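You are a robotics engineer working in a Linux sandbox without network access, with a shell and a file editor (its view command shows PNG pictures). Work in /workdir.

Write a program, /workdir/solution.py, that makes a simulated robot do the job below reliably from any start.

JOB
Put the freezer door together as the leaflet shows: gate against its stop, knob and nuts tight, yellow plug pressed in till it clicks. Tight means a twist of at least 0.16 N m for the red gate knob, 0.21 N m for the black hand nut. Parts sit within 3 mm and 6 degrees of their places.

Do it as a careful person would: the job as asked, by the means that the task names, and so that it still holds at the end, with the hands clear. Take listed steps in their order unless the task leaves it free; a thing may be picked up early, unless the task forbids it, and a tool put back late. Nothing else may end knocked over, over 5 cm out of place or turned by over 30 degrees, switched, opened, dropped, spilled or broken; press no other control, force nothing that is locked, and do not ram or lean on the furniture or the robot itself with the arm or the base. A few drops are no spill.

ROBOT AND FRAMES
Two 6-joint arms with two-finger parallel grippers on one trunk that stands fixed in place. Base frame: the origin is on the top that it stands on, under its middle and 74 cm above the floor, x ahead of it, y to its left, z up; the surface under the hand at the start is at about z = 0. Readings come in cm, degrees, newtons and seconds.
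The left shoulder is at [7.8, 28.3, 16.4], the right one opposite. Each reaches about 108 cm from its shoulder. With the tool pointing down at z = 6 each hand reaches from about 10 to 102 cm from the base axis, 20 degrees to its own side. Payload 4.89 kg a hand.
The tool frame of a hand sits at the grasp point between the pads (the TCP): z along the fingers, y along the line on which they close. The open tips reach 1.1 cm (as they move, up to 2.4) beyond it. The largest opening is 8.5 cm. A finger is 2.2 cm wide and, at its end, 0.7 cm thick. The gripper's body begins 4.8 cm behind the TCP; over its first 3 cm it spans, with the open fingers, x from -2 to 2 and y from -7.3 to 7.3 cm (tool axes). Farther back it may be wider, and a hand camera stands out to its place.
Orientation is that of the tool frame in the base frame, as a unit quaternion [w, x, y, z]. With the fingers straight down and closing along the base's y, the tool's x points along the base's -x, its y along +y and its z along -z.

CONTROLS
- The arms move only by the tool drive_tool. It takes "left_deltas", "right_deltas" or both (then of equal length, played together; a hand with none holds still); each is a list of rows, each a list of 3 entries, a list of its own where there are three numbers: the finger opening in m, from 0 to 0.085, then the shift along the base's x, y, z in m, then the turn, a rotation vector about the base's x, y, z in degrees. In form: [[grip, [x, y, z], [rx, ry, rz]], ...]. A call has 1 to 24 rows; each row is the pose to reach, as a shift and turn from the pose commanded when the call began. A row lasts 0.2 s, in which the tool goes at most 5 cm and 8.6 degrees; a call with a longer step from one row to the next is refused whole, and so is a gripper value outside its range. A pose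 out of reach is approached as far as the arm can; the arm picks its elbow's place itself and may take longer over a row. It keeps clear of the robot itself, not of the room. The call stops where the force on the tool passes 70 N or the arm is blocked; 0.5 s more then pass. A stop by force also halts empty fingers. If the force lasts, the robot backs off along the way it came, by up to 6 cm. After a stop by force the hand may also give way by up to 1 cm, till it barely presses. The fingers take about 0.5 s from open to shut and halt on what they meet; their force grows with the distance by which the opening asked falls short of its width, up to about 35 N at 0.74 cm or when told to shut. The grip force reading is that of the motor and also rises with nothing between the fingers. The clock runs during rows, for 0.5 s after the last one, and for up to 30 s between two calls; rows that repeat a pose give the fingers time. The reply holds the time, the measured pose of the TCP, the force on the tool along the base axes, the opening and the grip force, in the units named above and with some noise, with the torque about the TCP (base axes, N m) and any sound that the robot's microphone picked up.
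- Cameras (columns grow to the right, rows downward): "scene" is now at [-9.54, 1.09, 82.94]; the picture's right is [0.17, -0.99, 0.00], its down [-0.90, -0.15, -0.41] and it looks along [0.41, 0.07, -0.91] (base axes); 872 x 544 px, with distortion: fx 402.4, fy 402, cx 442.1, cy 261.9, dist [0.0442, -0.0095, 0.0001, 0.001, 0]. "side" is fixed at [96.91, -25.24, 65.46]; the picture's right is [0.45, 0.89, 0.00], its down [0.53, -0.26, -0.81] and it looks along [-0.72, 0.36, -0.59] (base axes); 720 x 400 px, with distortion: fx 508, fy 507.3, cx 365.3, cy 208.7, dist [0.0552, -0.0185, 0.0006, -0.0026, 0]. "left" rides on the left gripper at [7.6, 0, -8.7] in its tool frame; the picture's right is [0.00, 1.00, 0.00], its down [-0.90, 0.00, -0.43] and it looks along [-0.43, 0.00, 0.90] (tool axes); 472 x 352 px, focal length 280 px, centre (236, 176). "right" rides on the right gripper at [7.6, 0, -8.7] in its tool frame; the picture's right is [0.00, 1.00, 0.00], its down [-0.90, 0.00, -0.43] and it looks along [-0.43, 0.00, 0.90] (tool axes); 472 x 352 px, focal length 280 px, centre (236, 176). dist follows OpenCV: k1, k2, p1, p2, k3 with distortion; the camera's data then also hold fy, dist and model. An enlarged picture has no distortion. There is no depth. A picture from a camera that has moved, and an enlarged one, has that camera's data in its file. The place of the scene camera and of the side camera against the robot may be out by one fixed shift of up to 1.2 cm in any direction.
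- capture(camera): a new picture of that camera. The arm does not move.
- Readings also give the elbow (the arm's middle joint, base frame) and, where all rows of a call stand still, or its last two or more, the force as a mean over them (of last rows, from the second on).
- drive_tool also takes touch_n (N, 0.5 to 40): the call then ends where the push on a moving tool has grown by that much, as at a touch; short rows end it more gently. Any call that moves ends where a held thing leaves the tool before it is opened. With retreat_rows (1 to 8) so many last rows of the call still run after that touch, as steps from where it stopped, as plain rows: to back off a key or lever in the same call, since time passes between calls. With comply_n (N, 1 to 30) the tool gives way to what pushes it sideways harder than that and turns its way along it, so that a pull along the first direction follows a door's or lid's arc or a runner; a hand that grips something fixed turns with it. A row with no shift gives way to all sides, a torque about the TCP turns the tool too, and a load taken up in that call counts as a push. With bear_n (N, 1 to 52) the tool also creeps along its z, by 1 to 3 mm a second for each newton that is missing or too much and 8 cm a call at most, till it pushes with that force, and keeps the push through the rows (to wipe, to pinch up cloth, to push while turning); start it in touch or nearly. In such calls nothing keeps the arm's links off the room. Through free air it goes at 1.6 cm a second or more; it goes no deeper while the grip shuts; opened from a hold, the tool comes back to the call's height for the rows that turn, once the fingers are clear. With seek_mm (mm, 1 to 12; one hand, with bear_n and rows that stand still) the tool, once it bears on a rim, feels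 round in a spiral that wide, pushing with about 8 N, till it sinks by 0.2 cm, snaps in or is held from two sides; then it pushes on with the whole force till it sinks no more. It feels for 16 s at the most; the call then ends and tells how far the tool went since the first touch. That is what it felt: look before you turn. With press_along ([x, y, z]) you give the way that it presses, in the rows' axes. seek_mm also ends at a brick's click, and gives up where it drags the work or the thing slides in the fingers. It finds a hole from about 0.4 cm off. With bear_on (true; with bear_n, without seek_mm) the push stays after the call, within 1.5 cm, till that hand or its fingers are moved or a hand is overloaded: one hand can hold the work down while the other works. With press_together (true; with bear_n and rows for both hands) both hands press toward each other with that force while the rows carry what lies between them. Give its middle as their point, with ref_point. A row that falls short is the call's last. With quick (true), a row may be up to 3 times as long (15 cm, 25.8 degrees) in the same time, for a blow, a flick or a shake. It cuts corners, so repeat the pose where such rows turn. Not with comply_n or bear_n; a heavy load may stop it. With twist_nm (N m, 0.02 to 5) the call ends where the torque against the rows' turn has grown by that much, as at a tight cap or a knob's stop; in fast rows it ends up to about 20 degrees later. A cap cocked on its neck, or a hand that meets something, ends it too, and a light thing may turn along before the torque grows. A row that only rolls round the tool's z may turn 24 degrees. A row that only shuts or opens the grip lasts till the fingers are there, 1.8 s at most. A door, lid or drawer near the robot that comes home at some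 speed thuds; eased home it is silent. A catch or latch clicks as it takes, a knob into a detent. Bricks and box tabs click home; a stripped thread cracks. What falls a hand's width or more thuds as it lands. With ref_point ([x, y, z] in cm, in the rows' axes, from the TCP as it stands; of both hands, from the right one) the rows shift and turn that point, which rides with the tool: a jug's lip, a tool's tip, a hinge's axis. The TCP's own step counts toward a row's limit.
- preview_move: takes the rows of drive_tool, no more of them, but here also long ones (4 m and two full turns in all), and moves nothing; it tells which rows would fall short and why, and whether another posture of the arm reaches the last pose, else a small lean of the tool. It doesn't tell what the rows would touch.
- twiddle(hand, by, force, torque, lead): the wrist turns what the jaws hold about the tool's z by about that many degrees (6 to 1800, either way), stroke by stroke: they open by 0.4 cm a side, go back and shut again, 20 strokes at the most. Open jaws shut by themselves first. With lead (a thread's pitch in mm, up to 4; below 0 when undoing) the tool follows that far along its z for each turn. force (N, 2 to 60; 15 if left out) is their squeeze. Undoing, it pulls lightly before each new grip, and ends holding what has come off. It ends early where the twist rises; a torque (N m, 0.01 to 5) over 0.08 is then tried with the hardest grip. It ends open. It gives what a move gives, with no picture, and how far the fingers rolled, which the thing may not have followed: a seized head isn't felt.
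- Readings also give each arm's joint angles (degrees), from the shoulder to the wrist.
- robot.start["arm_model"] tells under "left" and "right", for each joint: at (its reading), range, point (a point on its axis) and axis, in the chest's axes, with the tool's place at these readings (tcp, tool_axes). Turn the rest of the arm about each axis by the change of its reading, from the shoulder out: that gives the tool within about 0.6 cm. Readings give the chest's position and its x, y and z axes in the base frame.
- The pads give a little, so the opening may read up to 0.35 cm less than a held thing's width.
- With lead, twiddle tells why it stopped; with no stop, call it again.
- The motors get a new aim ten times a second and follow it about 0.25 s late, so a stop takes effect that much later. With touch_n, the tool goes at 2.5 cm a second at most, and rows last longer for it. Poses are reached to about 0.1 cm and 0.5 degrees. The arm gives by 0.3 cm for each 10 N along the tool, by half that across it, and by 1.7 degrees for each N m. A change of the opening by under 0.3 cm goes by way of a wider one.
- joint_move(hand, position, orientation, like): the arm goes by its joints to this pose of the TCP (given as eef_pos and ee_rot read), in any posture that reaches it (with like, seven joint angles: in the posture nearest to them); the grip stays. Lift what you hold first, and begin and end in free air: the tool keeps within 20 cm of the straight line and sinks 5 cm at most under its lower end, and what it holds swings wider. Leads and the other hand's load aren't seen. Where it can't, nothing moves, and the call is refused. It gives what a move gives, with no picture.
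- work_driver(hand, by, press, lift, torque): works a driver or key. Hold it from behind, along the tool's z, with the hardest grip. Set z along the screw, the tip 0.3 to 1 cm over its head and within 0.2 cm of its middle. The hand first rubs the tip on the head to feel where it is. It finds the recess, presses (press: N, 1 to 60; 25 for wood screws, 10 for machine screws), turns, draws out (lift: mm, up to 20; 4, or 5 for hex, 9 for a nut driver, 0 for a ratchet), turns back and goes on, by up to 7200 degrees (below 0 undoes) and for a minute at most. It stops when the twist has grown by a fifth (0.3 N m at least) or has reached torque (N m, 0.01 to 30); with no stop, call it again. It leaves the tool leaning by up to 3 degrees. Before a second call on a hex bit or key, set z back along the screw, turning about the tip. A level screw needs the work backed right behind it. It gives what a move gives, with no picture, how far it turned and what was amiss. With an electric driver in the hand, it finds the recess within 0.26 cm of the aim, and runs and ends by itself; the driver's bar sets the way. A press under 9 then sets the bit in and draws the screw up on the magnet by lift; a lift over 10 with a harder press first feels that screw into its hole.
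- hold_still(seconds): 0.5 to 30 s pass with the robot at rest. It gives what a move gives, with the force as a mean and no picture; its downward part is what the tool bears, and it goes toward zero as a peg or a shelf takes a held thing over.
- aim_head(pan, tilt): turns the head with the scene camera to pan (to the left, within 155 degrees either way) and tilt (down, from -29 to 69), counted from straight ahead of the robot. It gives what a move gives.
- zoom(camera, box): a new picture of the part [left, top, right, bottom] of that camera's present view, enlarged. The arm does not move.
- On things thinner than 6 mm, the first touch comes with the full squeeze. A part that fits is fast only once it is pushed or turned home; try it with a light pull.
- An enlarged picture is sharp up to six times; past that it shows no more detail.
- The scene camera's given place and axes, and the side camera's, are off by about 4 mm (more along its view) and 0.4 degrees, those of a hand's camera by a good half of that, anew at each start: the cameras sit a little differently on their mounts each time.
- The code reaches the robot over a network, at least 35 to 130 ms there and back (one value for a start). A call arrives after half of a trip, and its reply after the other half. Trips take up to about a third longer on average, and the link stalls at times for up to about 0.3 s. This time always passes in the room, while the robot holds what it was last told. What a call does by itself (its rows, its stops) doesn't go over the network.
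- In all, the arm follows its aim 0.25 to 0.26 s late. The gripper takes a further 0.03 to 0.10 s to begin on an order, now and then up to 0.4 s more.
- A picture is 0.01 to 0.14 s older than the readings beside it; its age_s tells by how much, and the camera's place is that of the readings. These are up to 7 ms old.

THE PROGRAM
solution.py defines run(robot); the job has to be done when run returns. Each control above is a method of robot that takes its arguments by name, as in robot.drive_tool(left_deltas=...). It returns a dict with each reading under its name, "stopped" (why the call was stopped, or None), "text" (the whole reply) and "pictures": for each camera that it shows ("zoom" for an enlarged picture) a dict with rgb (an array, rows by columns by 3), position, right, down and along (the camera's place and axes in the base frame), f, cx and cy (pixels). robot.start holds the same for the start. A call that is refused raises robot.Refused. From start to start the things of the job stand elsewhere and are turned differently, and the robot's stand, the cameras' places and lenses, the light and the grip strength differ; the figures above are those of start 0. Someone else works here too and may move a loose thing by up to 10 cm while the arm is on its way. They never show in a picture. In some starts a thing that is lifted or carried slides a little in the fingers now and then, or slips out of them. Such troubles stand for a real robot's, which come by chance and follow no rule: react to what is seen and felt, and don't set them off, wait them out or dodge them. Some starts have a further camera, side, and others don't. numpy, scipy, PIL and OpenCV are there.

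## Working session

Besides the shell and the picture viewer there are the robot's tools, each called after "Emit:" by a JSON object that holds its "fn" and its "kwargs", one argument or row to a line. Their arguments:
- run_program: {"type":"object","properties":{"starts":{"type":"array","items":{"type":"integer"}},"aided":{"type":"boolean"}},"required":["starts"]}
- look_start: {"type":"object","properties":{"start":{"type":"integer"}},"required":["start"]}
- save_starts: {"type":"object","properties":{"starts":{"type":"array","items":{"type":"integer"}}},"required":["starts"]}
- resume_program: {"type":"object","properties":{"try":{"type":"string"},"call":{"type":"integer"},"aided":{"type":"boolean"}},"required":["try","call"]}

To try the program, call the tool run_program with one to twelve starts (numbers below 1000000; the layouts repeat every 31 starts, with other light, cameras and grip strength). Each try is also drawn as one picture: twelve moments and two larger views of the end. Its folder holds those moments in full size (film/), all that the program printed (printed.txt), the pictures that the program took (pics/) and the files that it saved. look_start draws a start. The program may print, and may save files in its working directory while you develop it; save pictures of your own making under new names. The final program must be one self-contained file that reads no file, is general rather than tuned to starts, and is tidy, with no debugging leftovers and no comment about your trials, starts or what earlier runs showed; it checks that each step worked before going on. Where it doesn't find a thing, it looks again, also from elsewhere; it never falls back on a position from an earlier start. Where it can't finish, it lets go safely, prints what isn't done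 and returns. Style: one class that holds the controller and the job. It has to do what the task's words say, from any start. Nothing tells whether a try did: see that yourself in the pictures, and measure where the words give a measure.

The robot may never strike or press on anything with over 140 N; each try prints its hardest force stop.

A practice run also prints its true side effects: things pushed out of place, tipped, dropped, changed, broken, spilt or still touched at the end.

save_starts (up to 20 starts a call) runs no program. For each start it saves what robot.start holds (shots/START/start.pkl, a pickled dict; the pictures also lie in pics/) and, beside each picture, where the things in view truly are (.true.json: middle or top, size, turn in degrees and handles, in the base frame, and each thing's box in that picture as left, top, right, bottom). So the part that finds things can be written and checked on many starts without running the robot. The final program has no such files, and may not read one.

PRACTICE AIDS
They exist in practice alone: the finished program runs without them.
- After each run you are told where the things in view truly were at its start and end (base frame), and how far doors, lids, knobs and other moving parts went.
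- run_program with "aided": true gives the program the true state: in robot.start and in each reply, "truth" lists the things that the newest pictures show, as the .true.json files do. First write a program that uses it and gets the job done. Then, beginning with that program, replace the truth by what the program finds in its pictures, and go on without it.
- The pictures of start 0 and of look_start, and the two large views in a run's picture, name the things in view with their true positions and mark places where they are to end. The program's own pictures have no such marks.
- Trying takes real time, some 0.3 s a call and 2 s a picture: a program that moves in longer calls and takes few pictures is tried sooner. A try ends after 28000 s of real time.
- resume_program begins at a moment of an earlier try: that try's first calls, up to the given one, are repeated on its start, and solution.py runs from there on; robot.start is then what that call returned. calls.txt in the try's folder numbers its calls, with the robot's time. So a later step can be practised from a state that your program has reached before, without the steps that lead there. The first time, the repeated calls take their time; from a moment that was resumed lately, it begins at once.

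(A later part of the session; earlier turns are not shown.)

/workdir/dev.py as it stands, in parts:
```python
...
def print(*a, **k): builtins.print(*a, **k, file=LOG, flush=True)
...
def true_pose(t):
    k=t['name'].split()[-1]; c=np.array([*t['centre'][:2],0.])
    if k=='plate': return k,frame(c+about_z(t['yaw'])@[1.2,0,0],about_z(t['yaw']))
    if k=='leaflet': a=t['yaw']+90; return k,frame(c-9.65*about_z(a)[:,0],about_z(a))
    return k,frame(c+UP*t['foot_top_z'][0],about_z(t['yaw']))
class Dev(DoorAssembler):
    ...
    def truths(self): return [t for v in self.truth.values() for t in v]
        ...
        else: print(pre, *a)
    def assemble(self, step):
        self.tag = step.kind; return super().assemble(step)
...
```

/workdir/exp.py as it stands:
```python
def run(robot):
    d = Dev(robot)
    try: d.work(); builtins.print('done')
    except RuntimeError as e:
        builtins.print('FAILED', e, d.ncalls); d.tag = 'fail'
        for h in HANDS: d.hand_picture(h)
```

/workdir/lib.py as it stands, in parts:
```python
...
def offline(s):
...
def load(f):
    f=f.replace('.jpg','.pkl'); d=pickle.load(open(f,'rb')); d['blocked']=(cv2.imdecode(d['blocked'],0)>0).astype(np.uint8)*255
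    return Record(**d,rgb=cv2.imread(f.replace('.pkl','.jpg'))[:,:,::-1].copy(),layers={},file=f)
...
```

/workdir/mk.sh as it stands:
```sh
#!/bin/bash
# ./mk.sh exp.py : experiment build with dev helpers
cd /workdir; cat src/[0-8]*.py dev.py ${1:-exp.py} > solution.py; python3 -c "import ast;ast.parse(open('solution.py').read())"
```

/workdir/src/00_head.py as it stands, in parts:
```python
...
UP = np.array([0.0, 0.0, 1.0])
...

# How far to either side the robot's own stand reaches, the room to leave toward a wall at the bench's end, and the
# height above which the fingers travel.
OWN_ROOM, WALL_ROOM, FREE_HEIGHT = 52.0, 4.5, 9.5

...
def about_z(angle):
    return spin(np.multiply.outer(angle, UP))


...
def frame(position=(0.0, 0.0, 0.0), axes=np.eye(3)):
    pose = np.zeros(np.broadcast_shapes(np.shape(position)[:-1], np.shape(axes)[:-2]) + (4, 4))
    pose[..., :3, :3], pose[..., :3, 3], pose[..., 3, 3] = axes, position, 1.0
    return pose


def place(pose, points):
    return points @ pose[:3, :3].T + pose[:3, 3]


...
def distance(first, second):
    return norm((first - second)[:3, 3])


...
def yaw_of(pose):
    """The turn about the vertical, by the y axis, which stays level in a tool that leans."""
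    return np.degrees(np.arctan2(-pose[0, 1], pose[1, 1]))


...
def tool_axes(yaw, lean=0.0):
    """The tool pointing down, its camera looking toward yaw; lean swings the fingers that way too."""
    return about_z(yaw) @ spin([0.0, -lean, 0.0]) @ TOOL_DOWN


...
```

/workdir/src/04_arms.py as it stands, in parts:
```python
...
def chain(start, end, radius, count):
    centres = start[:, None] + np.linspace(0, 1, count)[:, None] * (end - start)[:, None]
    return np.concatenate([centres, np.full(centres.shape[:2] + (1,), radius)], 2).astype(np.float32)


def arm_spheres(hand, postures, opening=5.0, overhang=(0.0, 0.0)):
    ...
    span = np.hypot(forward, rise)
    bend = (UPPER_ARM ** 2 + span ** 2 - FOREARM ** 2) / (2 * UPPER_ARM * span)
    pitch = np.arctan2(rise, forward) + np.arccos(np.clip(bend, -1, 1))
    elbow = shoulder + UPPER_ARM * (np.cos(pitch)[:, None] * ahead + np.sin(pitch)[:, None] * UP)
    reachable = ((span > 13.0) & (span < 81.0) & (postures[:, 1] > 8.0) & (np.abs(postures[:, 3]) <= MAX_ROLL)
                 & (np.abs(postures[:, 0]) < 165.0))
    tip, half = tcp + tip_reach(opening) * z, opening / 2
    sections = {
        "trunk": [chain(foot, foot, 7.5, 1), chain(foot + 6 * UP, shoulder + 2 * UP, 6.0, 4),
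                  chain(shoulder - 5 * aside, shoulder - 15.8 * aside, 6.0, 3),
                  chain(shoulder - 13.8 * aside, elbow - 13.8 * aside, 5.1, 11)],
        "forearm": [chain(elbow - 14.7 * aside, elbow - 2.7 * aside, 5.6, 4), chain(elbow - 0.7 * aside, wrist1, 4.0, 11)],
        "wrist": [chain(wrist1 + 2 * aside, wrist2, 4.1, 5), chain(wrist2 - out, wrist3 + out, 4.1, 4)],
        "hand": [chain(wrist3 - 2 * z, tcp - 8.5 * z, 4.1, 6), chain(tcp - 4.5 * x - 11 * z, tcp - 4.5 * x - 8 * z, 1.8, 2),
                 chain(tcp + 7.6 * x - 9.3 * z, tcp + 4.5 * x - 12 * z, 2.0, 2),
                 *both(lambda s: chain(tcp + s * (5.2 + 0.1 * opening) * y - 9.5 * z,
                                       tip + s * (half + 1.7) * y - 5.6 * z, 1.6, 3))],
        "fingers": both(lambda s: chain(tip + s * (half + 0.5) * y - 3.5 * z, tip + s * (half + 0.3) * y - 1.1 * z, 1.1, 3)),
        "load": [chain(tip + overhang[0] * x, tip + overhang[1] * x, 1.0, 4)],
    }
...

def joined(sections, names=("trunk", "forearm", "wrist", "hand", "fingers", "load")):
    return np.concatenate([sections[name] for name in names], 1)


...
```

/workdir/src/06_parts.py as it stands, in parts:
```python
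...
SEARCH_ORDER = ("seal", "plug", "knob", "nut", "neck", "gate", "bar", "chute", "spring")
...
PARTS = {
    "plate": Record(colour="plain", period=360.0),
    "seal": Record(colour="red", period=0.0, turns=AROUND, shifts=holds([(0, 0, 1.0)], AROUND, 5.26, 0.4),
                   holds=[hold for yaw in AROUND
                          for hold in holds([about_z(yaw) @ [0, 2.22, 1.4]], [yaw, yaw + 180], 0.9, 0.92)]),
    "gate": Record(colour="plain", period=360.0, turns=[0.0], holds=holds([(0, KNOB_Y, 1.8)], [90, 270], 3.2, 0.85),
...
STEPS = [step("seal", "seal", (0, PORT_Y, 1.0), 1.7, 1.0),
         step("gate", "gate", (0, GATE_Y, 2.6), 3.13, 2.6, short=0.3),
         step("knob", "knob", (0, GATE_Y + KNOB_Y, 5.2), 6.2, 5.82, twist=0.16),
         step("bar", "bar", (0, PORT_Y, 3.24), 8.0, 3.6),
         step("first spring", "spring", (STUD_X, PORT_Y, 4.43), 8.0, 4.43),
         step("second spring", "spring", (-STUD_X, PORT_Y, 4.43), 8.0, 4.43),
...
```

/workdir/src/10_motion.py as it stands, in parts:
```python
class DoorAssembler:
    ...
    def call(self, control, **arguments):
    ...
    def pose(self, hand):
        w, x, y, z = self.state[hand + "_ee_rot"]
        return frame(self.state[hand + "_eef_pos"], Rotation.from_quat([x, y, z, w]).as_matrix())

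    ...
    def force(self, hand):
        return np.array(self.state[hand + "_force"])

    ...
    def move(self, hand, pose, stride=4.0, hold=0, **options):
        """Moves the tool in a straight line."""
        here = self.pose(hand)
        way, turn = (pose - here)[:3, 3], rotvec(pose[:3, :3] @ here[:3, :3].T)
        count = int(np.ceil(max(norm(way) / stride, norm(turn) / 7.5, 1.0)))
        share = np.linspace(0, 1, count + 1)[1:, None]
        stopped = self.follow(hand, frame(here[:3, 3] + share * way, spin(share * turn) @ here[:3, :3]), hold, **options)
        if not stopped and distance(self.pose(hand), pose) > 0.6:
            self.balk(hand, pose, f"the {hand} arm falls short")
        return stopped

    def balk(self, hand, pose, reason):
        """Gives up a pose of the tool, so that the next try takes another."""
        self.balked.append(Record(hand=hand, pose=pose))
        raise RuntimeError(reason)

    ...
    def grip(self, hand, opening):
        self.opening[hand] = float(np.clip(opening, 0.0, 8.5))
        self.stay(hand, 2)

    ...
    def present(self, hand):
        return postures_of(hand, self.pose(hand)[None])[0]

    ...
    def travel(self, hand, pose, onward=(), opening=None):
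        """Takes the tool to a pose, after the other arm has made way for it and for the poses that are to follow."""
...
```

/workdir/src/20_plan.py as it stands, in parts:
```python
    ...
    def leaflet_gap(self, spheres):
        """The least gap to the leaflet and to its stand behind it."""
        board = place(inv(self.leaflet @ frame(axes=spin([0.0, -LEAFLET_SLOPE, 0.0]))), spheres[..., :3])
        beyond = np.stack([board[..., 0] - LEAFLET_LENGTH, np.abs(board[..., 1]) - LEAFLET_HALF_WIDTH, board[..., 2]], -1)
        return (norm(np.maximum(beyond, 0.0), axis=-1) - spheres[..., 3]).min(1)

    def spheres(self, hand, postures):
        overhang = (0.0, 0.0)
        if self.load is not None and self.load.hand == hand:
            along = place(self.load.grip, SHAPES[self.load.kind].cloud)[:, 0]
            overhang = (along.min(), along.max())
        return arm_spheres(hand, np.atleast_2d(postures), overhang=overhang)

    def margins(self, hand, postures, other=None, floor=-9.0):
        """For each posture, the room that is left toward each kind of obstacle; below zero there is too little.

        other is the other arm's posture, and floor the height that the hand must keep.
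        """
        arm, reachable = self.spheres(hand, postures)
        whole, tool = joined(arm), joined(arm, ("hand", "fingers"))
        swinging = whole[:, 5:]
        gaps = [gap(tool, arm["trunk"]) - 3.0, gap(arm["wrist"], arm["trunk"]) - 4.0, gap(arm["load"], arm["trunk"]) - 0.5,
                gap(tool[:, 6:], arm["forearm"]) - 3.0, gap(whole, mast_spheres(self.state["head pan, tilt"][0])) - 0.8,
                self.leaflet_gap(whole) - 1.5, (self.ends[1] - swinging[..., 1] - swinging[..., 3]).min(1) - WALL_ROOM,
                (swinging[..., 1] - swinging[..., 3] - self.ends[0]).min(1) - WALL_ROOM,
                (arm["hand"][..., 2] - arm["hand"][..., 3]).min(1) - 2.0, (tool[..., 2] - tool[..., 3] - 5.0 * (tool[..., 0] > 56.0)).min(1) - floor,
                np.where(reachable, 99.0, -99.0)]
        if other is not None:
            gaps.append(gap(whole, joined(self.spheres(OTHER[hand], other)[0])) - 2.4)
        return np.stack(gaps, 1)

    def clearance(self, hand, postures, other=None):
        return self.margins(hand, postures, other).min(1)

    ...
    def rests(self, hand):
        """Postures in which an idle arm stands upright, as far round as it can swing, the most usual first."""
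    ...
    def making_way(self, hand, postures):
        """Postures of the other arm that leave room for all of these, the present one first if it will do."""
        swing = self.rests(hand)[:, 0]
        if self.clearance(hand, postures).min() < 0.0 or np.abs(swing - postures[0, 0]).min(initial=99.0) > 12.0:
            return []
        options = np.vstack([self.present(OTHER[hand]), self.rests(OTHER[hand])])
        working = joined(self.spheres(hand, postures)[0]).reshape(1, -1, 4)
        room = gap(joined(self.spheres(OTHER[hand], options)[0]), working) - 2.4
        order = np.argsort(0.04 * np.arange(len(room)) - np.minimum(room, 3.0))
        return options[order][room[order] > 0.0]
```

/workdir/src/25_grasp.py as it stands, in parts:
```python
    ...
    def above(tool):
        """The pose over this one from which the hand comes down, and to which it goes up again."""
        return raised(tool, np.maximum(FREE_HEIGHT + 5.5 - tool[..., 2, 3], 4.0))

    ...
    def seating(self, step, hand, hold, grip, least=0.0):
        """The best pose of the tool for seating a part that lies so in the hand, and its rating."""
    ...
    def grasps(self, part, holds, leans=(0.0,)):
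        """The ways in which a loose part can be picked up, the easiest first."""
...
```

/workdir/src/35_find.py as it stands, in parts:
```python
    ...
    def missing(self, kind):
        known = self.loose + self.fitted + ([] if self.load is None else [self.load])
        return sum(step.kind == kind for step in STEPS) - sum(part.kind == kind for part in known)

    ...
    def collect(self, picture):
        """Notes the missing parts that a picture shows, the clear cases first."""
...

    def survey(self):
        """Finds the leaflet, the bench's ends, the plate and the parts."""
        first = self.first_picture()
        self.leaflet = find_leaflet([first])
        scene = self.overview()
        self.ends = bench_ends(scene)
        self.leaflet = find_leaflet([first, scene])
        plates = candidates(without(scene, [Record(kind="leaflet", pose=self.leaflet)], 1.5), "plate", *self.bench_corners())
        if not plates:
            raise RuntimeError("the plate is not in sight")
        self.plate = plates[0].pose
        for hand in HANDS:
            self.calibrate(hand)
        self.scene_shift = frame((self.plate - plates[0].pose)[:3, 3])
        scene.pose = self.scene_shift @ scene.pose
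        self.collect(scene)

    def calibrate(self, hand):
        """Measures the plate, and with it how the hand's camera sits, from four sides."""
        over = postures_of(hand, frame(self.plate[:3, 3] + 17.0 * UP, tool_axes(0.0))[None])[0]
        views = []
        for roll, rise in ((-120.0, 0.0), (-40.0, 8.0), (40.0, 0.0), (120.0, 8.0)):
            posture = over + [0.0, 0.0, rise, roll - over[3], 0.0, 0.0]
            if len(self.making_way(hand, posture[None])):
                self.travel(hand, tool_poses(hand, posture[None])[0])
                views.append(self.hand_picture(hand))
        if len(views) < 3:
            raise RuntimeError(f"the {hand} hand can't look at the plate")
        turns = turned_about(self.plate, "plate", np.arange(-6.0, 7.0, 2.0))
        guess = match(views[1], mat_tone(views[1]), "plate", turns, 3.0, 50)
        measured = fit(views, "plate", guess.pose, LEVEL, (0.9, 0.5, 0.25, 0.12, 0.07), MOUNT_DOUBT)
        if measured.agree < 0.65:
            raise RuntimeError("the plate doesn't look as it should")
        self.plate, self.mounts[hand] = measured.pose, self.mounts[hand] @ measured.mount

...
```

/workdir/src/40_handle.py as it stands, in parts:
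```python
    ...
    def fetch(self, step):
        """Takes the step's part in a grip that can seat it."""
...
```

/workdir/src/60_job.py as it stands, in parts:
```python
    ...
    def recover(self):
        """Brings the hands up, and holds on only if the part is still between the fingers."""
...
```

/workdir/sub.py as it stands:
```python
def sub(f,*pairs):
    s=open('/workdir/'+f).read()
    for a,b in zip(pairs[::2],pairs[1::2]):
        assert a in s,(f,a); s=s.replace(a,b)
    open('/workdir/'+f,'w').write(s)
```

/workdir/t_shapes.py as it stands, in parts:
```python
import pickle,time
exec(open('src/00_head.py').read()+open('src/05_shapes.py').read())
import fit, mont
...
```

```bash
cd /workdir && cat > e1.py <<'E'
from sub import sub
sub('src/20_plan.py','''        swing = self.rests(hand)[:, 0]
        if self.clearance(hand, postures).min() < 0.0 or np.abs(swing - postures[0, 0]).min(initial=99.0) > 12.0:
            return []
''','''        swing = self.leaflet_gap(self.spheres(hand, np.linspace(self.present(hand), postures[0], 16))[0]["shoulder"])
        if self.clearance(hand, postures).min() < 0.0 or swing.min() < min(LEAFLET_ROOM, swing[0] - 0.05):
            return []
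''','self.leaflet_gap(whole) - 1.5','self.leaflet_gap(whole) - LEAFLET_ROOM',
'''        swinging = whole[:, 5:]
''','''        trunk, swinging = joined(arm, ("shoulder", "upper arm")), whole[:, 5:]
''','arm["trunk"]','trunk')
sub('src/04_arms.py','''        "trunk": [chain(foot, foot, 7.5, 1), chain(foot + 6 * UP, shoulder + 2 * UP, 6.0, 4),
                  chain(shoulder - 5 * aside, shoulder - 15.8 * aside, 6.0, 3),
                  chain(shoulder - 13.8 * aside, elbow - 13.8 * aside, 5.1, 11)],
''','''        "shoulder": [chain(foot, foot, 7.5, 1), chain(foot + 6 * UP, shoulder + 2 * UP, 6.0, 4),
                     chain(shoulder - 5 * aside, shoulder - 15.8 * aside, 6.0, 3)],
        "upper arm": [chain(shoulder - 13.8 * aside, elbow - 13.8 * aside, 5.1, 11)],
''','''def joined(sections, names=("trunk", "forearm", "wrist", "hand", "fingers", "load")):
    return np.concatenate([sections[name] for name in names], 1)''','''def joined(sections, names=None):
    return np.concatenate([sections[name] for name in names or sections], 1)''')
sub('src/00_head.py','''# How far to either side the robot's own stand reaches, the room to leave toward a wall at the bench's end, and the
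# height above which the fingers travel.
OWN_ROOM, WALL_ROOM, FREE_HEIGHT = 52.0, 4.5, 9.5''','''# How far to either side the robot's own stand reaches, the room to leave toward a wall at the bench's end and toward
# the leaflet, and the height above which the fingers travel.
OWN_ROOM, WALL_ROOM, LEAFLET_ROOM, FREE_HEIGHT = 52.0, 4.5, 1.5, 9.5''')
E
./py e1.py; (./py ghost.py - 0 2 14 > g1.txt 2>&1; ./py ghost.py 1 $(seq 0 20) >> g1.txt 2>&1 &) ; (./py ghost.py 2 $(seq 0 20) > g2.txt 2>&1 &) ; cat g1.txt; ./mk.sh exp_carry.py
```

```text
0 [-52.  80.] r r l l l l l l l l r l rows 505 wall4.8 4s
2 [-65.  66.] r35 r r r35 r r r35 r r r r r r r35 r rows 521 wall4.1 8s
14 [-78.  55.] l35 r l r l l l r20 l r r r r rows 596 wall-1.9 6s
```

Emit:
{"fn": "run_program", "kwargs": {
  "starts": [4,5,9,12,13,14,15,16,17,18],
  "aided": true
}}

```text
start 4: the program ran to its end; ended at 681 s after 567 calls; force stops 0; side effects: none; picture: runs/027_start4/film.png
truly, at the start (base frame, cm): round steel door plate middle [24.4, 2.1, 4.0], turned 179.0 degrees; red port seal middle [43.5, 18.6, 0.8], turned -100.0 degrees; white slide gate middle [21.2, 40.8, 1.8], turned 63.0 degrees; pressure bar middle [24.4, -33.2, 0.6], turned 6.0 degrees; gate spring middle [11.4, -13.0, 1.0], turned -143.0 degrees; gate spring middle [44.7, 0.1, 1.0], turned 42.0 degrees; steel chute middle [42.3, 36.7, 2.5], turned -149.0 degrees; steel filler neck middle [45.2, -20.3, 2.4], turned -42.0 degrees; black hand nut middle [14.8, -24.9, 0.9], turned -172.0 degrees; black hand nut middle [23.2, -23.4, 0.9], turned -96.0 degrees; red gate knob middle [20.0, 21.4, 1.5], turned -123.0 degrees; yellow filler plug middle [28.4, -16.0, 1.4], turned 68.0 degrees; door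 leaflet middle [62.3, 4.7, 13.3], turned -95.0 degrees
truly, at the end (base frame, cm): round steel door plate middle [24.4, 2.1, 4.0], turned 179.0 degrees; red port seal middle [43.7, 18.6, 0.8], turned -99.0 degrees; white slide gate middle [29.8, 41.9, 1.8], turned -30.0 degrees; pressure bar middle [24.8, -33.3, 0.6], turned 8.0 degrees; gate spring middle [11.4, -12.9, 1.0], turned -144.0 degrees; gate spring middle [44.5, 0.5, 1.0], turned 42.0 degrees; steel chute middle [42.0, 36.7, 2.5], turned -148.0 degrees; steel filler neck middle [45.3, -20.3, 2.4], turned -39.0 degrees; black hand nut middle [14.8, -24.4, 0.9], turned -180.0 degrees; black hand nut middle [23.1, -23.4, 0.9], turned -96.0 degrees; red gate knob middle [19.8, 21.5, 1.5], turned -129.0 degrees; yellow filler plug middle [28.7, -16.1, 1.4], turned 71.0 degrees; glove carton middle [68.0, 51.0, 6.0], turned -95.0 degrees; door leaflet middle [62.3, 4.7, 13.3], turned -95.0 degrees
cycles 19

start 5: the program ran to its end; ended at 704 s after 537 calls; force stops 0; side effects: none; picture: runs/027_start5/film.png
truly, at the start (base frame, cm): round steel door plate middle [30.5, -0.7, 4.0], turned 9.0 degrees; red port seal middle [16.0, 20.9, 0.8], turned -50.0 degrees; white slide gate middle [27.8, 34.7, 1.8], turned -59.0 degrees; pressure bar middle [19.3, -23.3, 0.6], turned -92.0 degrees; gate spring middle [9.6, -21.3, 1.0], turned 117.0 degrees; gate spring middle [7.3, -30.1, 1.0], turned 24.0 degrees; steel chute middle [50.9, 17.5, 2.5], turned -133.0 degrees; steel filler neck middle [30.9, -22.6, 2.4], turned 140.0 degrees; black hand nut middle [31.1, -33.0, 0.9], turned 99.0 degrees; black hand nut middle [40.1, -36.5, 0.9], turned -97.0 degrees; red gate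 knob middle [31.9, 17.3, 1.5], turned -94.0 degrees; yellow filler plug middle [45.1, -25.0, 1.4], turned -140.0 degrees; door leaflet middle [62.3, -11.4, 13.3], turned -90.0 degrees
truly, at the end (base frame, cm): round steel door plate middle [30.5, -0.7, 4.0], turned 9.0 degrees; red port seal middle [16.5, 20.7, 0.8], turned -43.0 degrees; white slide gate middle [27.4, 34.6, 1.8], turned -59.0 degrees; pressure bar middle [19.9, -23.4, 0.6], turned -92.0 degrees; gate spring middle [9.8, -20.9, 1.0], turned 129.0 degrees; gate spring middle [21.0, -35.2, 1.0], turned 50.0 degrees; steel chute middle [50.9, 17.1, 2.5], turned -133.0 degrees; steel filler neck middle [30.8, -22.8, 2.4], turned 140.0 degrees; black hand nut middle [30.7, -32.6, 0.9], turned 99.0 degrees; black hand nut middle [40.2, -36.3, 0.9], turned -87.0 degrees; red gate knob middle [31.9, 17.6, 1.5], turned -96.0 degrees; yellow filler plug middle [45.0, -25.4, 1.4], turned -140.0 degrees; door leaflet middle [62.3, -11.4, 13.3], turned -90.0 degrees; glove carton middle [68.0, 46.0, 6.0], turned -95.0 degrees
cycles 20

start 9: the program ran to its end; ended at 697 s after 532 calls; force stops 0; side effects: none; picture: runs/027_start9/film.png
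truly, at the start (base frame, cm): round steel door plate middle [30.0, -4.8, 4.0], turned -90.0 degrees; red port seal middle [9.4, -5.6, 0.8], turned -145.0 degrees; white slide gate middle [17.8, 17.2, 1.8], turned -65.0 degrees; pressure bar middle [23.7, -27.2, 0.6], turned 164.0 degrees; gate spring middle [40.5, -48.6, 1.0], turned 14.0 degrees; gate spring middle [23.8, -37.5, 1.0], turned 84.0 degrees; steel chute middle [33.3, 19.5, 2.5], turned -170.0 degrees; steel filler neck middle [46.9, -17.3, 2.4], turned -148.0 degrees; black hand nut middle [38.6, -35.6, 0.9], turned -66.0 degrees; black hand nut middle [32.2, -39.8, 0.9], turned 18.0 degrees; red gate knob middle [30.5, 12.5, 1.5], turned -89.0 degrees; yellow filler plug middle [38.5, -23.9, 1.4], turned -39.0 degrees; door leaflet middle [63.5, -6.5, 13.3], turned -90.0 degrees
truly, at the end (base frame, cm): round steel door plate middle [30.0, -4.8, 4.0], turned -90.0 degrees; red port seal middle [18.5, -39.0, 0.8], turned -63.0 degrees; white slide gate middle [17.8, 17.4, 1.8], turned -64.0 degrees; pressure bar middle [23.8, -26.6, 0.6], turned 164.0 degrees; gate spring middle [40.5, -48.3, 1.0], turned 6.0 degrees; gate spring middle [23.9, -37.2, 1.0], turned 83.0 degrees; steel chute middle [33.8, 19.3, 2.5], turned -171.0 degrees; steel filler neck middle [46.9, -17.3, 2.4], turned -148.0 degrees; black hand nut middle [38.3, -35.2, 0.9], turned -55.0 degrees; black hand nut middle [32.3, -39.8, 0.9], turned 18.0 degrees; red gate knob middle [30.3, 12.6, 1.5], turned -96.0 degrees; yellow filler plug middle [38.3, -24.0, 1.4], turned -41.0 degrees; door leaflet middle [63.5, -6.5, 13.3], turned -90.0 degrees; glove carton middle [68.0, 41.0, 6.0], turned -95.0 degrees
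cycles 19

start 12: the program ran to its end; ended at 658 s after 545 calls; force stops 0; side effects: none; picture: runs/027_start12/film.png
truly, at the start (base frame, cm): round steel door plate middle [28.8, -5.9, 4.0], turned -90.0 degrees; red port seal middle [20.0, 13.6, 0.8], turned -87.0 degrees; white slide gate middle [3.1, 18.6, 1.8], turned 59.0 degrees; pressure bar middle [3.0, -21.3, 0.6], turned 2.0 degrees; gate spring middle [12.9, -20.7, 1.0], turned 80.0 degrees; gate spring middle [9.6, 3.2, 1.0], turned 34.0 degrees; steel chute middle [34.8, 26.1, 2.5], turned 79.0 degrees; steel filler neck middle [32.9, -35.6, 2.4], turned 95.0 degrees; black hand nut middle [24.8, -28.9, 0.9], turned 176.0 degrees; black hand nut middle [33.7, -45.7, 0.9], turned 164.0 degrees; red gate knob middle [40.4, 14.5, 1.5], turned -99.0 degrees; yellow filler plug middle [37.6, -28.9, 1.4], turned -102.0 degrees; door leaflet middle [58.1, -4.1, 13.3], turned -85.0 degrees
truly, at the end (base frame, cm): round steel door plate middle [28.8, -5.9, 4.0], turned -90.0 degrees; red port seal middle [19.9, 13.8, 0.8], turned -86.0 degrees; white slide gate middle [3.1, 18.3, 1.8], turned 59.0 degrees; pressure bar middle [3.2, -21.4, 0.6], turned 1.0 degrees; gate spring middle [12.6, -20.1, 1.0], turned 79.0 degrees; gate spring middle [27.1, 12.0, 1.0], turned 65.0 degrees; steel chute middle [35.3, 26.1, 2.5], turned 79.0 degrees; steel filler neck middle [33.1, -35.7, 2.4], turned 96.0 degrees; black hand nut middle [25.1, -28.8, 0.9], turned 175.0 degrees; black hand nut middle [33.3, -45.6, 0.9], turned 164.0 degrees; red gate knob middle [40.0, 14.6, 1.5], turned -98.0 degrees; yellow filler plug middle [37.6, -28.8, 1.4], turned -102.0 degrees; glove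 carton middle [63.0, 41.0, 6.0], turned -95.0 degrees; door leaflet middle [58.1, -4.1, 13.3], turned -85.0 degrees
cycles 20

start 13: the program ran to its end; ended at 567 s after 465 calls; force stops 0; side effects: none; picture: runs/027_start13/film.png
truly, at the start (base frame, cm): round steel door plate middle [28.2, -5.3, 4.0], turned 93.0 degrees; red port seal middle [22.5, 36.0, 0.8], turned 157.0 degrees; white slide gate middle [9.4, 21.8, 1.8], turned 100.0 degrees; pressure bar middle [9.7, -28.2, 0.6], turned 122.0 degrees; gate spring middle [27.1, -24.5, 1.0], turned -46.0 degrees; gate spring middle [17.8, -25.7, 1.0], turned -61.0 degrees; steel chute middle [27.7, 26.3, 2.5], turned 103.0 degrees; steel filler neck middle [18.6, -47.1, 2.4], turned 52.0 degrees; black hand nut middle [28.3, -39.8, 0.9], turned -67.0 degrees; black hand nut middle [24.9, -33.7, 0.9], turned 129.0 degrees; red gate knob middle [22.6, 15.8, 1.5], turned 66.0 degrees; yellow filler plug middle [47.7, -34.2, 1.4], turned 135.0 degrees; door leaflet middle [57.9, 1.4, 13.3], turned -83.0 degrees; glove carton middle [63.0, 41.0, 6.0], turned -95.0 degrees
truly, at the end (base frame, cm): round steel door plate middle [28.2, -5.3, 4.0], turned 93.0 degrees; red port seal middle [22.4, 36.0, 0.8], turned 160.0 degrees; white slide gate middle [9.5, 21.6, 1.8], turned 100.0 degrees; pressure bar middle [8.4, -29.1, 0.6], turned 121.0 degrees; gate spring middle [27.2, -24.5, 1.0], turned -47.0 degrees; gate spring middle [17.8, -25.2, 1.0], turned -59.0 degrees; steel chute middle [27.5, 26.5, 2.5], turned 102.0 degrees; steel filler neck middle [18.6, -47.1, 2.4], turned 52.0 degrees; black hand nut middle [28.3, -39.9, 0.9], turned -81.0 degrees; black hand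 nut middle [24.7, -33.7, 0.9], turned 124.0 degrees; red gate knob middle [22.5, 15.7, 1.5], turned 72.0 degrees; yellow filler plug middle [47.6, -34.1, 1.4], turned 135.0 degrees; glove carton middle [63.0, 41.0, 6.0], turned -95.0 degrees; door leaflet middle [57.9, 1.4, 13.3], turned -83.0 degrees
cycles 16

start 14: the program ran to its end; ended at 689 s after 554 calls; force stops 0; side effects: none; picture: runs/027_start14/film.png
truly, at the start (base frame, cm): round steel door plate middle [33.1, -6.0, 4.0], turned -85.0 degrees; red port seal middle [10.4, -2.5, 0.8], turned 90.0 degrees; white slide gate middle [29.1, 28.0, 1.8], turned -102.0 degrees; pressure bar middle [23.6, -29.8, 0.6], turned 147.0 degrees; gate spring middle [22.3, -37.5, 1.0], turned -124.0 degrees; gate spring middle [32.6, -37.6, 1.0], turned -98.0 degrees; steel chute middle [15.5, 16.2, 2.5], turned -5.0 degrees; steel filler neck middle [38.8, -34.6, 2.4], turned -5.0 degrees; black hand nut middle [26.3, -45.7, 0.9], turned -158.0 degrees; black hand nut middle [44.1, -44.0, 0.9], turned -91.0 degrees; red gate knob middle [22.3, 11.4, 1.5], turned -98.0 degrees; yellow filler plug middle [34.3, -26.6, 1.4], turned 177.0 degrees; door leaflet middle [64.0, -18.2, 13.3], turned -90.0 degrees
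truly, at the end (base frame, cm): round steel door plate middle [33.1, -6.0, 4.0], turned -85.0 degrees; red port seal middle [19.0, 6.0, 0.8], turned 138.0 degrees; white slide gate middle [28.7, 28.0, 1.8], turned -102.0 degrees; pressure bar middle [23.3, -29.6, 0.6], turned 147.0 degrees; gate spring middle [22.3, -37.2, 1.0], turned -131.0 degrees; gate spring middle [32.4, -37.4, 1.0], turned -97.0 degrees; steel chute middle [15.4, 16.1, 2.5], turned -5.0 degrees; steel filler neck middle [38.6, -34.5, 2.4], turned -8.0 degrees; black hand nut middle [34.8, -42.0, 0.9], turned -132.0 degrees; black hand nut middle [44.3, -43.9, 0.9], turned -77.0 degrees; red gate knob middle [22.3, 11.4, 1.5], turned -98.0 degrees; yellow filler plug middle [34.0, -26.5, 1.4], turned 177.0 degrees
cycles 19

start 15: the program ran to its end; ended at 657 s after 544 calls; force stops 0; side effects: none; picture: runs/027_start15/film.png
truly, at the start (base frame, cm): round steel door plate middle [30.0, 5.2, 4.0], turned -90.0 degrees; red port seal middle [10.8, 21.7, 0.8], turned 168.0 degrees; white slide gate middle [26.9, 25.7, 1.8], turned -67.0 degrees; pressure bar middle [30.4, -20.8, 0.6], turned 54.0 degrees; gate spring middle [8.7, 6.2, 1.0], turned -146.0 degrees; gate spring middle [44.6, 7.1, 1.0], turned 72.0 degrees; steel chute middle [46.2, 25.7, 2.5], turned 8.0 degrees; steel filler neck middle [11.3, -8.5, 2.4], turned 42.0 degrees; black hand nut middle [10.6, -30.1, 0.9], turned 90.0 degrees; black hand nut middle [26.5, -36.5, 0.9], turned 143.0 degrees; red gate knob middle [38.4, 27.2, 1.5], turned -158.0 degrees; yellow filler plug middle [42.9, -27.9, 1.4], turned -90.0 degrees; door leaflet middle [62.5, 0.3, 13.3], turned -88.0 degrees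; glove carton middle [68.0, 51.0, 6.0], turned -95.0 degrees
truly, at the end (base frame, cm): round steel door plate middle [30.0, 5.2, 4.0], turned -90.0 degrees; red port seal middle [11.0, 22.1, 0.8], turned 164.0 degrees; white slide gate middle [18.7, 30.5, 1.8], turned -50.0 degrees; pressure bar middle [30.7, -21.0, 0.6], turned 55.0 degrees; gate spring middle [17.6, 18.0, 1.0], turned -152.0 degrees; gate spring middle [44.4, 7.0, 1.0], turned 72.0 degrees; steel chute middle [46.3, 25.8, 2.5], turned 8.0 degrees; steel filler neck middle [11.3, -8.4, 2.4], turned 42.0 degrees; black hand nut middle [17.9, -29.8, 0.9], turned 121.0 degrees; black hand nut middle [26.6, -36.3, 0.9], turned 142.0 degrees; red gate knob middle [38.4, 27.5, 1.5], turned -157.0 degrees; yellow filler plug middle [43.1, -27.9, 1.4], turned -90.0 degrees; door leaflet middle [62.5, 0.3, 13.3], turned -88.0 degrees; glove carton middle [68.0, 51.0, 6.0], turned -95.0 degrees
cycles 19

start 16: the program ran to its end; ended at 113 s after 85 calls; force stops 0; side effects: door gate is still touched; picture: runs/027_start16/film.png
truly, at the start (base frame, cm): round steel door plate middle [28.6, 11.3, 4.0], turned -97.0 degrees; red port seal middle [41.8, 34.1, 0.8], turned -121.0 degrees; white slide gate middle [20.3, 37.7, 1.8], turned -107.0 degrees; pressure bar middle [48.9, -19.8, 0.6], turned -97.0 degrees; gate spring middle [36.2, -26.3, 1.0], turned -137.0 degrees; gate spring middle [27.9, -8.2, 1.0], turned -71.0 degrees; steel chute middle [32.6, 49.7, 2.5], turned -156.0 degrees; steel filler neck middle [22.2, -29.0, 2.4], turned 26.0 degrees; black hand nut middle [25.4, -14.5, 0.9], turned 10.0 degrees; black hand nut middle [37.3, -15.7, 0.9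], turned -92.0 degrees; red gate knob middle [21.4, 29.4, 1.5], turned -117.0 degrees; yellow filler plug middle [39.5, -9.0, 1.4], turned 137.0 degrees; glove carton middle [68.0, 56.0, 6.0], turned -95.0 degrees; door leaflet middle [59.9, 15.8, 13.3], turned -89.0 degrees
truly, at the end (base frame, cm): round steel door plate middle [28.6, 11.3, 4.0], turned -97.0 degrees; red port seal middle [41.6, 34.0, 0.8], turned -123.0 degrees; white slide gate middle [25.0, 10.4, 13.7], turned -98.0 degrees; pressure bar middle [48.9, -19.8, 0.6], turned -97.0 degrees; gate spring middle [36.2, -26.3, 1.0], turned -137.0 degrees; gate spring middle [27.9, -8.2, 1.0], turned -71.0 degrees; steel chute middle [32.6, 49.7, 2.5], turned -156.0 degrees; steel filler neck middle [22.2, -29.0, 2.4], turned 26.0 degrees; black hand nut middle [25.4, -14.5, 0.9], turned 10.0 degrees; black hand nut middle [37.3, -15.7, 0.9], turned -92.0 degrees; red gate knob middle [21.4, 29.4, 1.5], turned -117.0 degrees; yellow filler plug middle [39.5, -9.0, 1.4], turned 137.0 degrees; door leaflet middle [59.9, 15.8, 13.3], turned -89.0 degrees
cycles 1

start 17: the program ran to its end; ended at 589 s after 487 calls; force stops 0; side effects: none; picture: runs/027_start17/film.png
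truly, at the start (base frame, cm): round steel door plate middle [25.5, 3.3, 4.0], turned -93.0 degrees; red port seal middle [14.7, 23.9, 0.8], turned 168.0 degrees; white slide gate middle [36.0, 36.8, 1.8], turned -122.0 degrees; pressure bar middle [8.7, -26.2, 0.6], turned -150.0 degrees; gate spring middle [23.2, -17.9, 1.0], turned -168.0 degrees; gate spring middle [36.4, -36.5, 1.0], turned -10.0 degrees; steel chute middle [42.7, 25.0, 2.5], turned -133.0 degrees; steel filler neck middle [46.4, -19.0, 2.4], turned -90.0 degrees; black hand nut middle [30.7, -20.6, 0.9], turned -83.0 degrees; black hand nut middle [26.6, -30.7, 0.9], turned -161.0 degrees; red gate knob middle [33.3, 25.5, 1.5], turned -21.0 degrees; yellow filler plug middle [37.7, -25.4, 1.4], turned -83.0 degrees; door leaflet middle [62.9, 12.0, 13.3], turned -95.0 degrees
truly, at the end (base frame, cm): round steel door plate middle [25.5, 3.3, 4.0], turned -93.0 degrees; red port seal middle [14.8, 23.8, 0.8], turned 169.0 degrees; white slide gate middle [35.3, 37.0, 1.8], turned -122.0 degrees; pressure bar middle [8.4, -26.2, 0.6], turned -150.0 degrees; gate spring middle [22.8, -17.9, 1.0], turned -167.0 degrees; gate spring middle [36.5, -12.5, 1.0], turned 56.0 degrees; steel chute middle [38.9, 26.1, 0.9], turned -131.0 degrees; steel filler neck middle [46.2, -18.9, 2.4], turned -89.0 degrees; black hand nut middle [30.4, -20.6, 0.9], turned -83.0 degrees; black hand nut middle [23.9, -23.5, 0.9], turned -161.0 degrees; red gate knob middle [33.9, 25.1, 1.5], turned -19.0 degrees; yellow filler plug middle [37.7, -25.4, 1.4], turned -83.0 degrees
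cycles 14

start 18: the program ran to its end; ended at 538 s after 442 calls; force stops 0; side effects: none; picture: runs/027_start18/film.png
truly, at the start (base frame, cm): round steel door plate middle [25.0, -3.6, 4.0], turned -90.0 degrees; red port seal middle [14.0, 17.8, 0.8], turned -145.0 degrees; white slide gate middle [4.8, 28.6, 1.8], turned 67.0 degrees; pressure bar middle [4.1, -29.8, 0.6], turned 32.0 degrees; gate spring middle [35.0, -22.4, 1.0], turned -88.0 degrees; gate spring middle [40.1, -10.9, 1.0], turned -141.0 degrees; steel chute middle [32.3, 33.1, 2.5], turned -81.0 degrees; steel filler neck middle [4.8, -11.1, 2.4], turned 146.0 degrees; black hand nut middle [19.6, -25.8, 0.9], turned -79.0 degrees; black hand nut middle [24.6, -22.6, 0.9], turned 90.0 degrees; red gate knob middle [23.0, 14.0, 1.5], turned -95.0 degrees; yellow filler plug middle [30.3, -20.9, 1.4], turned 88.0 degrees; door leaflet middle [55.5, -7.8, 13.3], turned -99.0 degrees; glove carton middle [63.0, 46.0, 6.0], turned -95.0 degrees
truly, at the end (base frame, cm): round steel door plate middle [25.0, -3.6, 4.0], turned -90.0 degrees; red port seal middle [14.1, 17.7, 0.8], turned -145.0 degrees; white slide gate middle [17.9, 30.0, 1.8], turned 90.0 degrees; pressure bar middle [4.1, -29.8, 0.6], turned 32.0 degrees; gate spring middle [34.8, -22.3, 1.0], turned -87.0 degrees; gate spring middle [40.0, -10.8, 1.0], turned -143.0 degrees; steel chute middle [32.3, 33.1, 2.5], turned -81.0 degrees; steel filler neck middle [18.1, -33.1, 2.4], turned 178.0 degrees; black hand nut middle [19.3, -27.5, 0.9], turned -103.0 degrees; black hand nut middle [24.8, -22.5, 0.9], turned 76.0 degrees; red gate knob middle [22.7, 14.1, 1.5], turned -99.0 degrees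; yellow filler plug middle [30.2, -20.9, 1.4], turned 89.0 degrees; door leaflet middle [55.5, -7.8, 13.3], turned -99.0 degrees
cycles 13
```

```bash
cd /workdir && for s in 4 5 9 12 13 14 15 16 17 18; do echo == $s; cut -c1-250 runs/027_start$s/log.txt | sed 's/yaw[-0-9.]* F.*\] w/w/' ; done; cat g1.txt g2.txt | grep -E "<|FAIL|views|roll"
```

```text
== 4
  SLIDE seal lift t2.0 z15.0 [ 0.01  0.09  0.39 -1.    0.  ] 1
  SLIDE gate lift t1.6 z15.0 [-2.18 -0.41 11.82  0.   -6.  ] 6
   99 drive r  t131 [23.98, 42.25, 15.03] w 0.01 23.4 stopped in row 1: the held thing left the tool
  99 TROUBLE gate out the right arm was stopped on its way
 102 dropped gate at [23.96 39.15 11.83] plate [23.19  2.13] [([24.4, 41.3, 1.8], 0, [5.8, 9.2, 3.6])]
  SLIDE bar back t12.1 z4.3 [ 0.03 -0.41  1.35  0.    1.19] 13
  SLIDE chute lift t1.6 z15.1 [-0.03  0.01  0.5   0.   -0.47] 26
  SLIDE gate down t9.7 z15.0 [ 0.05 -0.04  0.19  2.   -0.79] 41
  SLIDE gate back t14.5 z15.1 [-0.01  0.05  0.25  3.    0.89] 41
  SLIDE knob back t8.5 z14.8 [-0.06  0.02  0.2   0.    0.  ] 44
  SLIDE nut out t4.7 z14.8 [-0.   -0.01 -0.05  0.   -6.38] 58
== 5
  SLIDE seal back t13.9 z14.9 [ 0.06 -0.07 -0.5  -2.    0.  ] 2
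  SLIDE knob out t3.9 z14.7 [0.   0.01 0.27 1.   0.  ] 7
  SLIDE bar back t12.0 z15.3 [-0.05  0.05  0.27  0.   -0.  ] 11
  SLIDE nut out t4.7 z15.2 [ 0.04 -0.01 -0.09  0.    9.59] 21
== 9
  SLIDE knob back t12.9 z3.0 [-0.01 -0.06  0.17  1.    0.  ] 11
 212 TROUBLE first nut back the right arm falls short
  SLIDE nut back t15.2 z4.1 [-0.02  0.06 -0.05  0.   11.06] 23
  SLIDE spring back t12.9 z14.7 [-0.05  0.03 -0.16  1.    0.  ] 49
  SLIDE spring back t14.3 z4.7 [ 0.03 -0.02 -0.24  0.    0.  ] 50
== 12
== 13
  SLIDE knob back t9.6 z14.9 [-0.02  0.03  0.3   1.    0.  ] 8
   117 drive l {'touch_n': 5.0} t152 [9.63, -28.26, 3.44] w 3.53 0.0 left hand out of reach, approached as far as the arm can: row 5 (row 5: the arm would meet the robot's body; short by 0.4 cm and 0.0 d
 118 TROUBLE bar back the fingers did not close on the bar
  SLIDE nut out t4.8 z14.9 [ -0.02   0.02  -0.06  -1.   -11.32] 16
  SLIDE nut out t4.5 z15.0 [ 0.06  0.05 -0.01  0.   -7.12] 19
  SLIDE nut back t11.5 z4.4 [-0.13 -0.   -0.1   1.   -7.72] 21
   PREVIEW left hand would fall short: row 1 (row 1: the arm would meet the robot's body; short by 5.5 cm and 0.0 degrees; no clear posture reaches the last pose from here)
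 244 TROUBLE neck back the left hand can't get down to the neck
  SLIDE seal lift t1.8 z14.9 [-0.02 -0.06 11.77 -2.    0.  ] 28
   284 drive r  t355 [24.26, 34.86, 14.93] w 0.02 27.2 stopped in row 1: the held thing left the tool
 284 TROUBLE seal out the right arm was stopped on its way
 286 dropped seal at [22.34 36.09 11.64] plate [28.13 -4.08] [([22.4, 36.0, 0.8], 0, [5.3, 5.3, 1.6])]
   PREVIEW left hand would fall short: row 1 (row 1: the arm would meet the other arm; short by 9.4 cm and 0.0 degrees; no clear posture reaches the last pose from here; it does with the tool turned by [-15.0, 3.0, 0.0] degrees about the base axes)
 342 TROUBLE bar back the left hand can't get down to the bar
  SLIDE nut back t11.2 z15.0 [-0.02  0.06 -0.05 -1.    6.65] 43
== 14
  SLIDE gate back t14.4 z15.1 [ 0.06 -0.02  0.25  3.    0.47] 7
  SLIDE spring back t10.0 z15.0 [-0.03  0.01 -0.33  0.    0.  ] 19
  SLIDE nut down t6.1 z13.0 [ 0.07 -0.09 -0.07 -1.    9.51] 22
  SLIDE nut back t11.7 z4.3 [-0.01  0.05 -0.19  1.    4.24] 23
  SLIDE seal out t6.5 z14.9 [ 0.01  0.01 -0.29 -2.    0.  ] 38
  SLIDE gate lift t1.7 z15.0 [ 0.01 -0.05  0.21  3.    0.  ] 41
  SLIDE bar out t4.0 z15.1 [-0.06 -0.    0.25  0.    0.06] 47
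   526 drive r  t655 [38.4, -31.18, 15.02] w 0.0 34.9 heard: thud | stopped in row 7: the held thing left the tool
  SLIDE nut out t4.2 z15.0 [  2.52 -10.94  12.38   0.    22.78] 59
 526 TROUBLE second nut out the right arm was stopped on its way
 528 dropped nut at [ 38.33 -31.22  12.29] plate [33.2  -7.24] [([34.8, -42.0, 0.9], 0, [3.2, 3.2, 1.8]), ([44.3, -43.9, 0.9], 0, [3.2, 3.2, 1.8])]
  SLIDE chute back t11.2 z15.0 [-0.02  0.08  0.63  1.   -0.11] 62
== 15
  72 TROUBLE gate back the fingers did not close on the gate
== 16
  83 TROUBLE gate back the right arm has no room there
== 17
   173 drive r  t220 [28.79, -0.03, 14.68] w 0.01 33.8 heard: thud | stopped in row 14: the held thing left the tool
  SLIDE spring out t5.3 z14.7 [  2.31 -14.4   11.97   0.     0.  ] 16
 173 TROUBLE second spring out the right arm was stopped on its way
 175 dropped spring at [28.82 -0.23 11.86] plate [25.41  2.09] [([23.1, -17.9, 1.0], 0, [1.5, 1.4, 2.0]), ([36.5, -12.5, 1.0], 0, [1.5, 1.4, 2.0])]
 188 TROUBLE first nut out the fingers did not close on the nut
   230 drive l  t288 [28.44, 9.1, 14.97] w 0.0 33.9 heard: thud | stopped in row 7: the held thing left the tool
  SLIDE chute out t3.8 z15.0 [-19.52  -3.31  12.05  90.   -21.07] 21
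 230 TROUBLE chute out the left arm was stopped on its way
 231 dropped chute at [29.16  8.78 10.43] plate [25.41  2.09] [([38.9, 26.1, 0.9], 90, [8.8, 1.8, 5.0])]
 266 TROUBLE plug back the fingers met something over the plug
   305 drive l  t383 [37.88, 35.35, 14.7] w 0.0 34.5 stopped in row 5: the held thing left the tool
  SLIDE gate lift t2.0 z14.7 [-0.27 -0.01 11.5   0.   -0.  ] 29
 305 TROUBLE gate lift the gate did not come up
 306 dropped gate at [35.   37.15 11.49] plate [25.41  2.09] [([35.3, 37.0, 1.8], 0, [5.8, 9.2, 3.6])]
  SLIDE knob back t11.1 z4.6 [-0.1   0.05 -0.16  0.    0.  ] 33
 480 TROUBLE chute back the chute is not in sight
== 18
   PREVIEW right hand would fall short: row 1 (row 1: the arm would meet the robot's body; short by 1.9 cm and 0.0 degrees; no clear posture reaches the last pose from here; it does with the tool turned by [-11.0, 11.0, 0.0] degrees about the base ax
  87 TROUBLE gate lift the right hand can't get down to the gate
   PREVIEW left hand would fall short: row 1 (row 1: the arm would meet the robot's body; short by 2.3 cm and 0.0 degrees; no clear posture reaches the last pose from here; it does with the tool turned by [-13.0, -8.0, 0.0] degrees about the base axe
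 123 TROUBLE bar back the left hand can't get down to the bar
  SLIDE nut out t4.1 z14.9 [ 0.05  0.01 -0.11 -1.   -7.71] 18
 222 TROUBLE chute back there is no way to take hold of the chute
   PREVIEW left hand would fall short: row 1 (row 1: the arm would meet the robot's body; short by 1.4 cm and 0.0 degrees; no clear posture reaches the last pose from here; it does with the tool turned by [0.0, 15.0, 0.0] degrees about the base axes)
 249 TROUBLE neck lift the left hand can't get down to the neck
   PREVIEW right hand would fall short: row 1 (row 1: the arm would meet the robot's body; short by 1.9 cm and 0.0 degrees; no clear posture reaches the last pose from here; it does with the tool turned by [-11.0, 11.0, 0.0] degrees about the base ax
 305 TROUBLE gate back the right hand can't get down to the gate
  SLIDE knob out t3.6 z14.8 [-0.07 -0.01  0.2   0.    0.  ] 29
   PREVIEW left hand would fall short: row 1 (row 1: the arm would meet the robot's body; short by 2.2 cm and 0.0 degrees; no clear posture reaches the last pose from here; it does with the tool turned by [-3.0, -15.0, 0.0] degrees about the base axe
 339 TROUBLE bar back the left hand can't get down to the bar
  SLIDE nut lift t1.7 z15.1 [ -0.08  -0.03   0.09   0.   -13.43] 38
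   432 drive l  t518 [19.47, -25.85, 14.96] w 0.03 21.7 heard: thud
  SLIDE nut back t10.0 z15.0 [ -1.99   0.11  12.11  -1.   -16.84] 42
   434 drive l  t519 [19.46, -25.9, 14.32] w 0.03 21.6 stopped in row 2: the held thing left the tool
  SLIDE nut back t10.9 z14.3 [ 0.46  0.22 -0.44  0.   -0.16] 43
  SLIDE nut back t15.5 z10.4 [-0.03  0.06 -3.93  0.   -0.  ] 43
  SLIDE nut back t20.1 z6.4 [ 0.01 -0.06 -4.01  0.   -0.  ] 43
  SLIDE nut back t23.4 z4.2 [-0.09  0.03 -2.21  0.   -0.  ] 43
 440 TROUBLE chute back there is no way to take hold of the chute
```

```bash
cd /workdir
cat > e1.py <<'E'
from sub import sub
sub('src/35_find.py','''    def calibrate(self, hand):
        """Measures the plate, and with it how the hand's camera sits, from four sides."""
''','''    def look_round(self, hand):
        """Pictures of the plate from four sides."""
''','''            raise RuntimeError(f"the {hand} hand can't look at the plate")
''','''            raise RuntimeError(f"the {hand} hand can't look at the plate")
        return views

    def calibrate(self, hand):
        """Measures the plate, and with it how the hand's camera sits."""
        views = self.look_round(hand)
''')
sub('src/10_motion.py','distance(self.pose(hand), pose) > 0.6','distance(self.pose(hand), pose) > 0.3')
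sub('dev.py','''    def assemble(self, step):''','''    def balk(self, hand, pose, reason):
        print('   BALK', reason, pose[:3, 3], 'at', self.pose(hand)[:3, 3], self.force(hand), re.sub(r'(left_|right_|chest|head pan|time_s).*\\n?', '', self.state['text'])[:200]); super().balk(hand, pose, reason)
    def assemble(self, step):''')
E
./py e1.py; cat > exp_drop.py <<'E'
class Drop(Dev):
    saving=False
    def keep(self,p,cam,**k): return super().keep(p,cam,**k) if self.saving else p
    def trace(self,what,*a):
        if what in('dropped','TROUBLE'): super().trace(what,*a)
def run(robot):
    d=Drop(robot); d.survey(); rng=np.random.default_rng(int(abs(d.plate[0,3]*1000)))
    order=[STEPS[i] for i in rng.permutation([0,1,2,3,4,6,8,9,10])[:7]]
    for st in order:
        try:
            d.tag=st.kind; d.fetch(st); h=d.load.hand
            tool=d.seating(st,h,d.load.hold,d.load.grip,-9)[0]
            if tool is None: tool=frame((d.plate@st.seat)[:3,3]+3*UP,tool_axes(0.))
            u=rng.random()
            off=rng.normal(size=3)*[.3,.3,0] if u<.3 else d.plate[:3,3]-(tool@d.load.grip)[:3,3]*[1,1,0]+about_z(rng.uniform(0,360))[:,0]*13*np.sqrt(rng.random())
            d.travel(h,d.above(frame(off)@tool)); d.load=None; d.grip(h,8.5); d.call('hold_still',seconds=1.5)
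            d.saving=True; d.look_round(h); d.saving=False
            print(st.kind,d.count,[(place(inv(d.plate),np.array(t['centre'])).round(1),t['tilt']) for t in d.truths() if t['name'].endswith(st.kind)])
        except RuntimeError as e:
            d.trace('TROUBLE',st.name,e); d.recover(); d.saving=False
            if d.load is not None: break
E
./mk.sh exp_drop.py; cat > t_c18.py <<'E'
from lib import *
import truth
p=load(sorted(glob.glob('runs/024_start18/p*scene*.pkl'))[0]); j=offline(18); T=j.loose; j.loose=[]; j.ends=np.array([-66.,64]); j.collect(p)
for q in j.loose: print(q.kind,q.pose[:2,3],'%.0f %.2f'%(yaw_of(q.pose),q.score),min([distance(q.pose,t.pose) for t in T if t.kind==q.kind],default=-1))
c=[q for q in j.loose if q.kind=='chute'][0]
for w in j.grasps(c,PARTS['chute'].holds): print(w.hand,w.hold.yaw,w.rating,j.seating(STEPS[8],w.hand,w.hold,w.grip)[1])
E
./py t_c18.py
```

```text
seal [13.52 17.73] -1 0.83 0.48559390789684254
plug [ 29.47 -21.05] -0 0.74 0.8437296377546323
knob [22.5  13.91] -1 0.68 0.5065992161351864
nut [ 18.84 -25.89] 42 0.82 0.7633657531708503
nut [ 23.85 -22.75] 87 0.82 0.7642617498685791
neck [  4.13 -11.15] -2 0.70 0.6672078071126851
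gate [ 4.4  28.58] 66 0.83 0.40274079775189925
bar [  3.32 -29.81] 32 0.76 0.7824098872579568
spring [ 39.28 -11.08] 0 0.58 0.8394415795089658
spring [ 34.12 -22.53] -0 0.57 0.8863310314121832
chute [31.86 32.94] -82 0.49 0.47072786146956797
left 180 2.2563202942305374 2.0097027008764634
left 0 2.2422250861172124 2.580297299123537
right 180 2.206494763924682 2.549869078060897
right 0 1.7247775608819873 2.0401309219391033
```

```bash
cd /workdir && python3 - <<'E'
from sub import sub
sub('exp_drop.py',"if self.saving else p","if self.saving or cam=='scene' else p")
sub('dev.py','''    def assemble(self, step):''','''    def survey(self):
        super().survey(); print('survey ends', self.ends, 'shift', self.scene_shift[:2, 3], [(q.kind, round(q.score, 2)) for q in self.loose if q.score < .45], [k for k in SEARCH_ORDER if self.missing(k)],
            [(q.kind, q.pose[:2, 3]) for q in self.loose if min([distance(q.pose, true_pose(t)[1]) for t in self.truths() if t['name'].endswith(q.kind)], default=0) > 1.5])
    def assemble(self, step):''')
E
./mk.sh exp_drop.py
```

```text
(no output)
```

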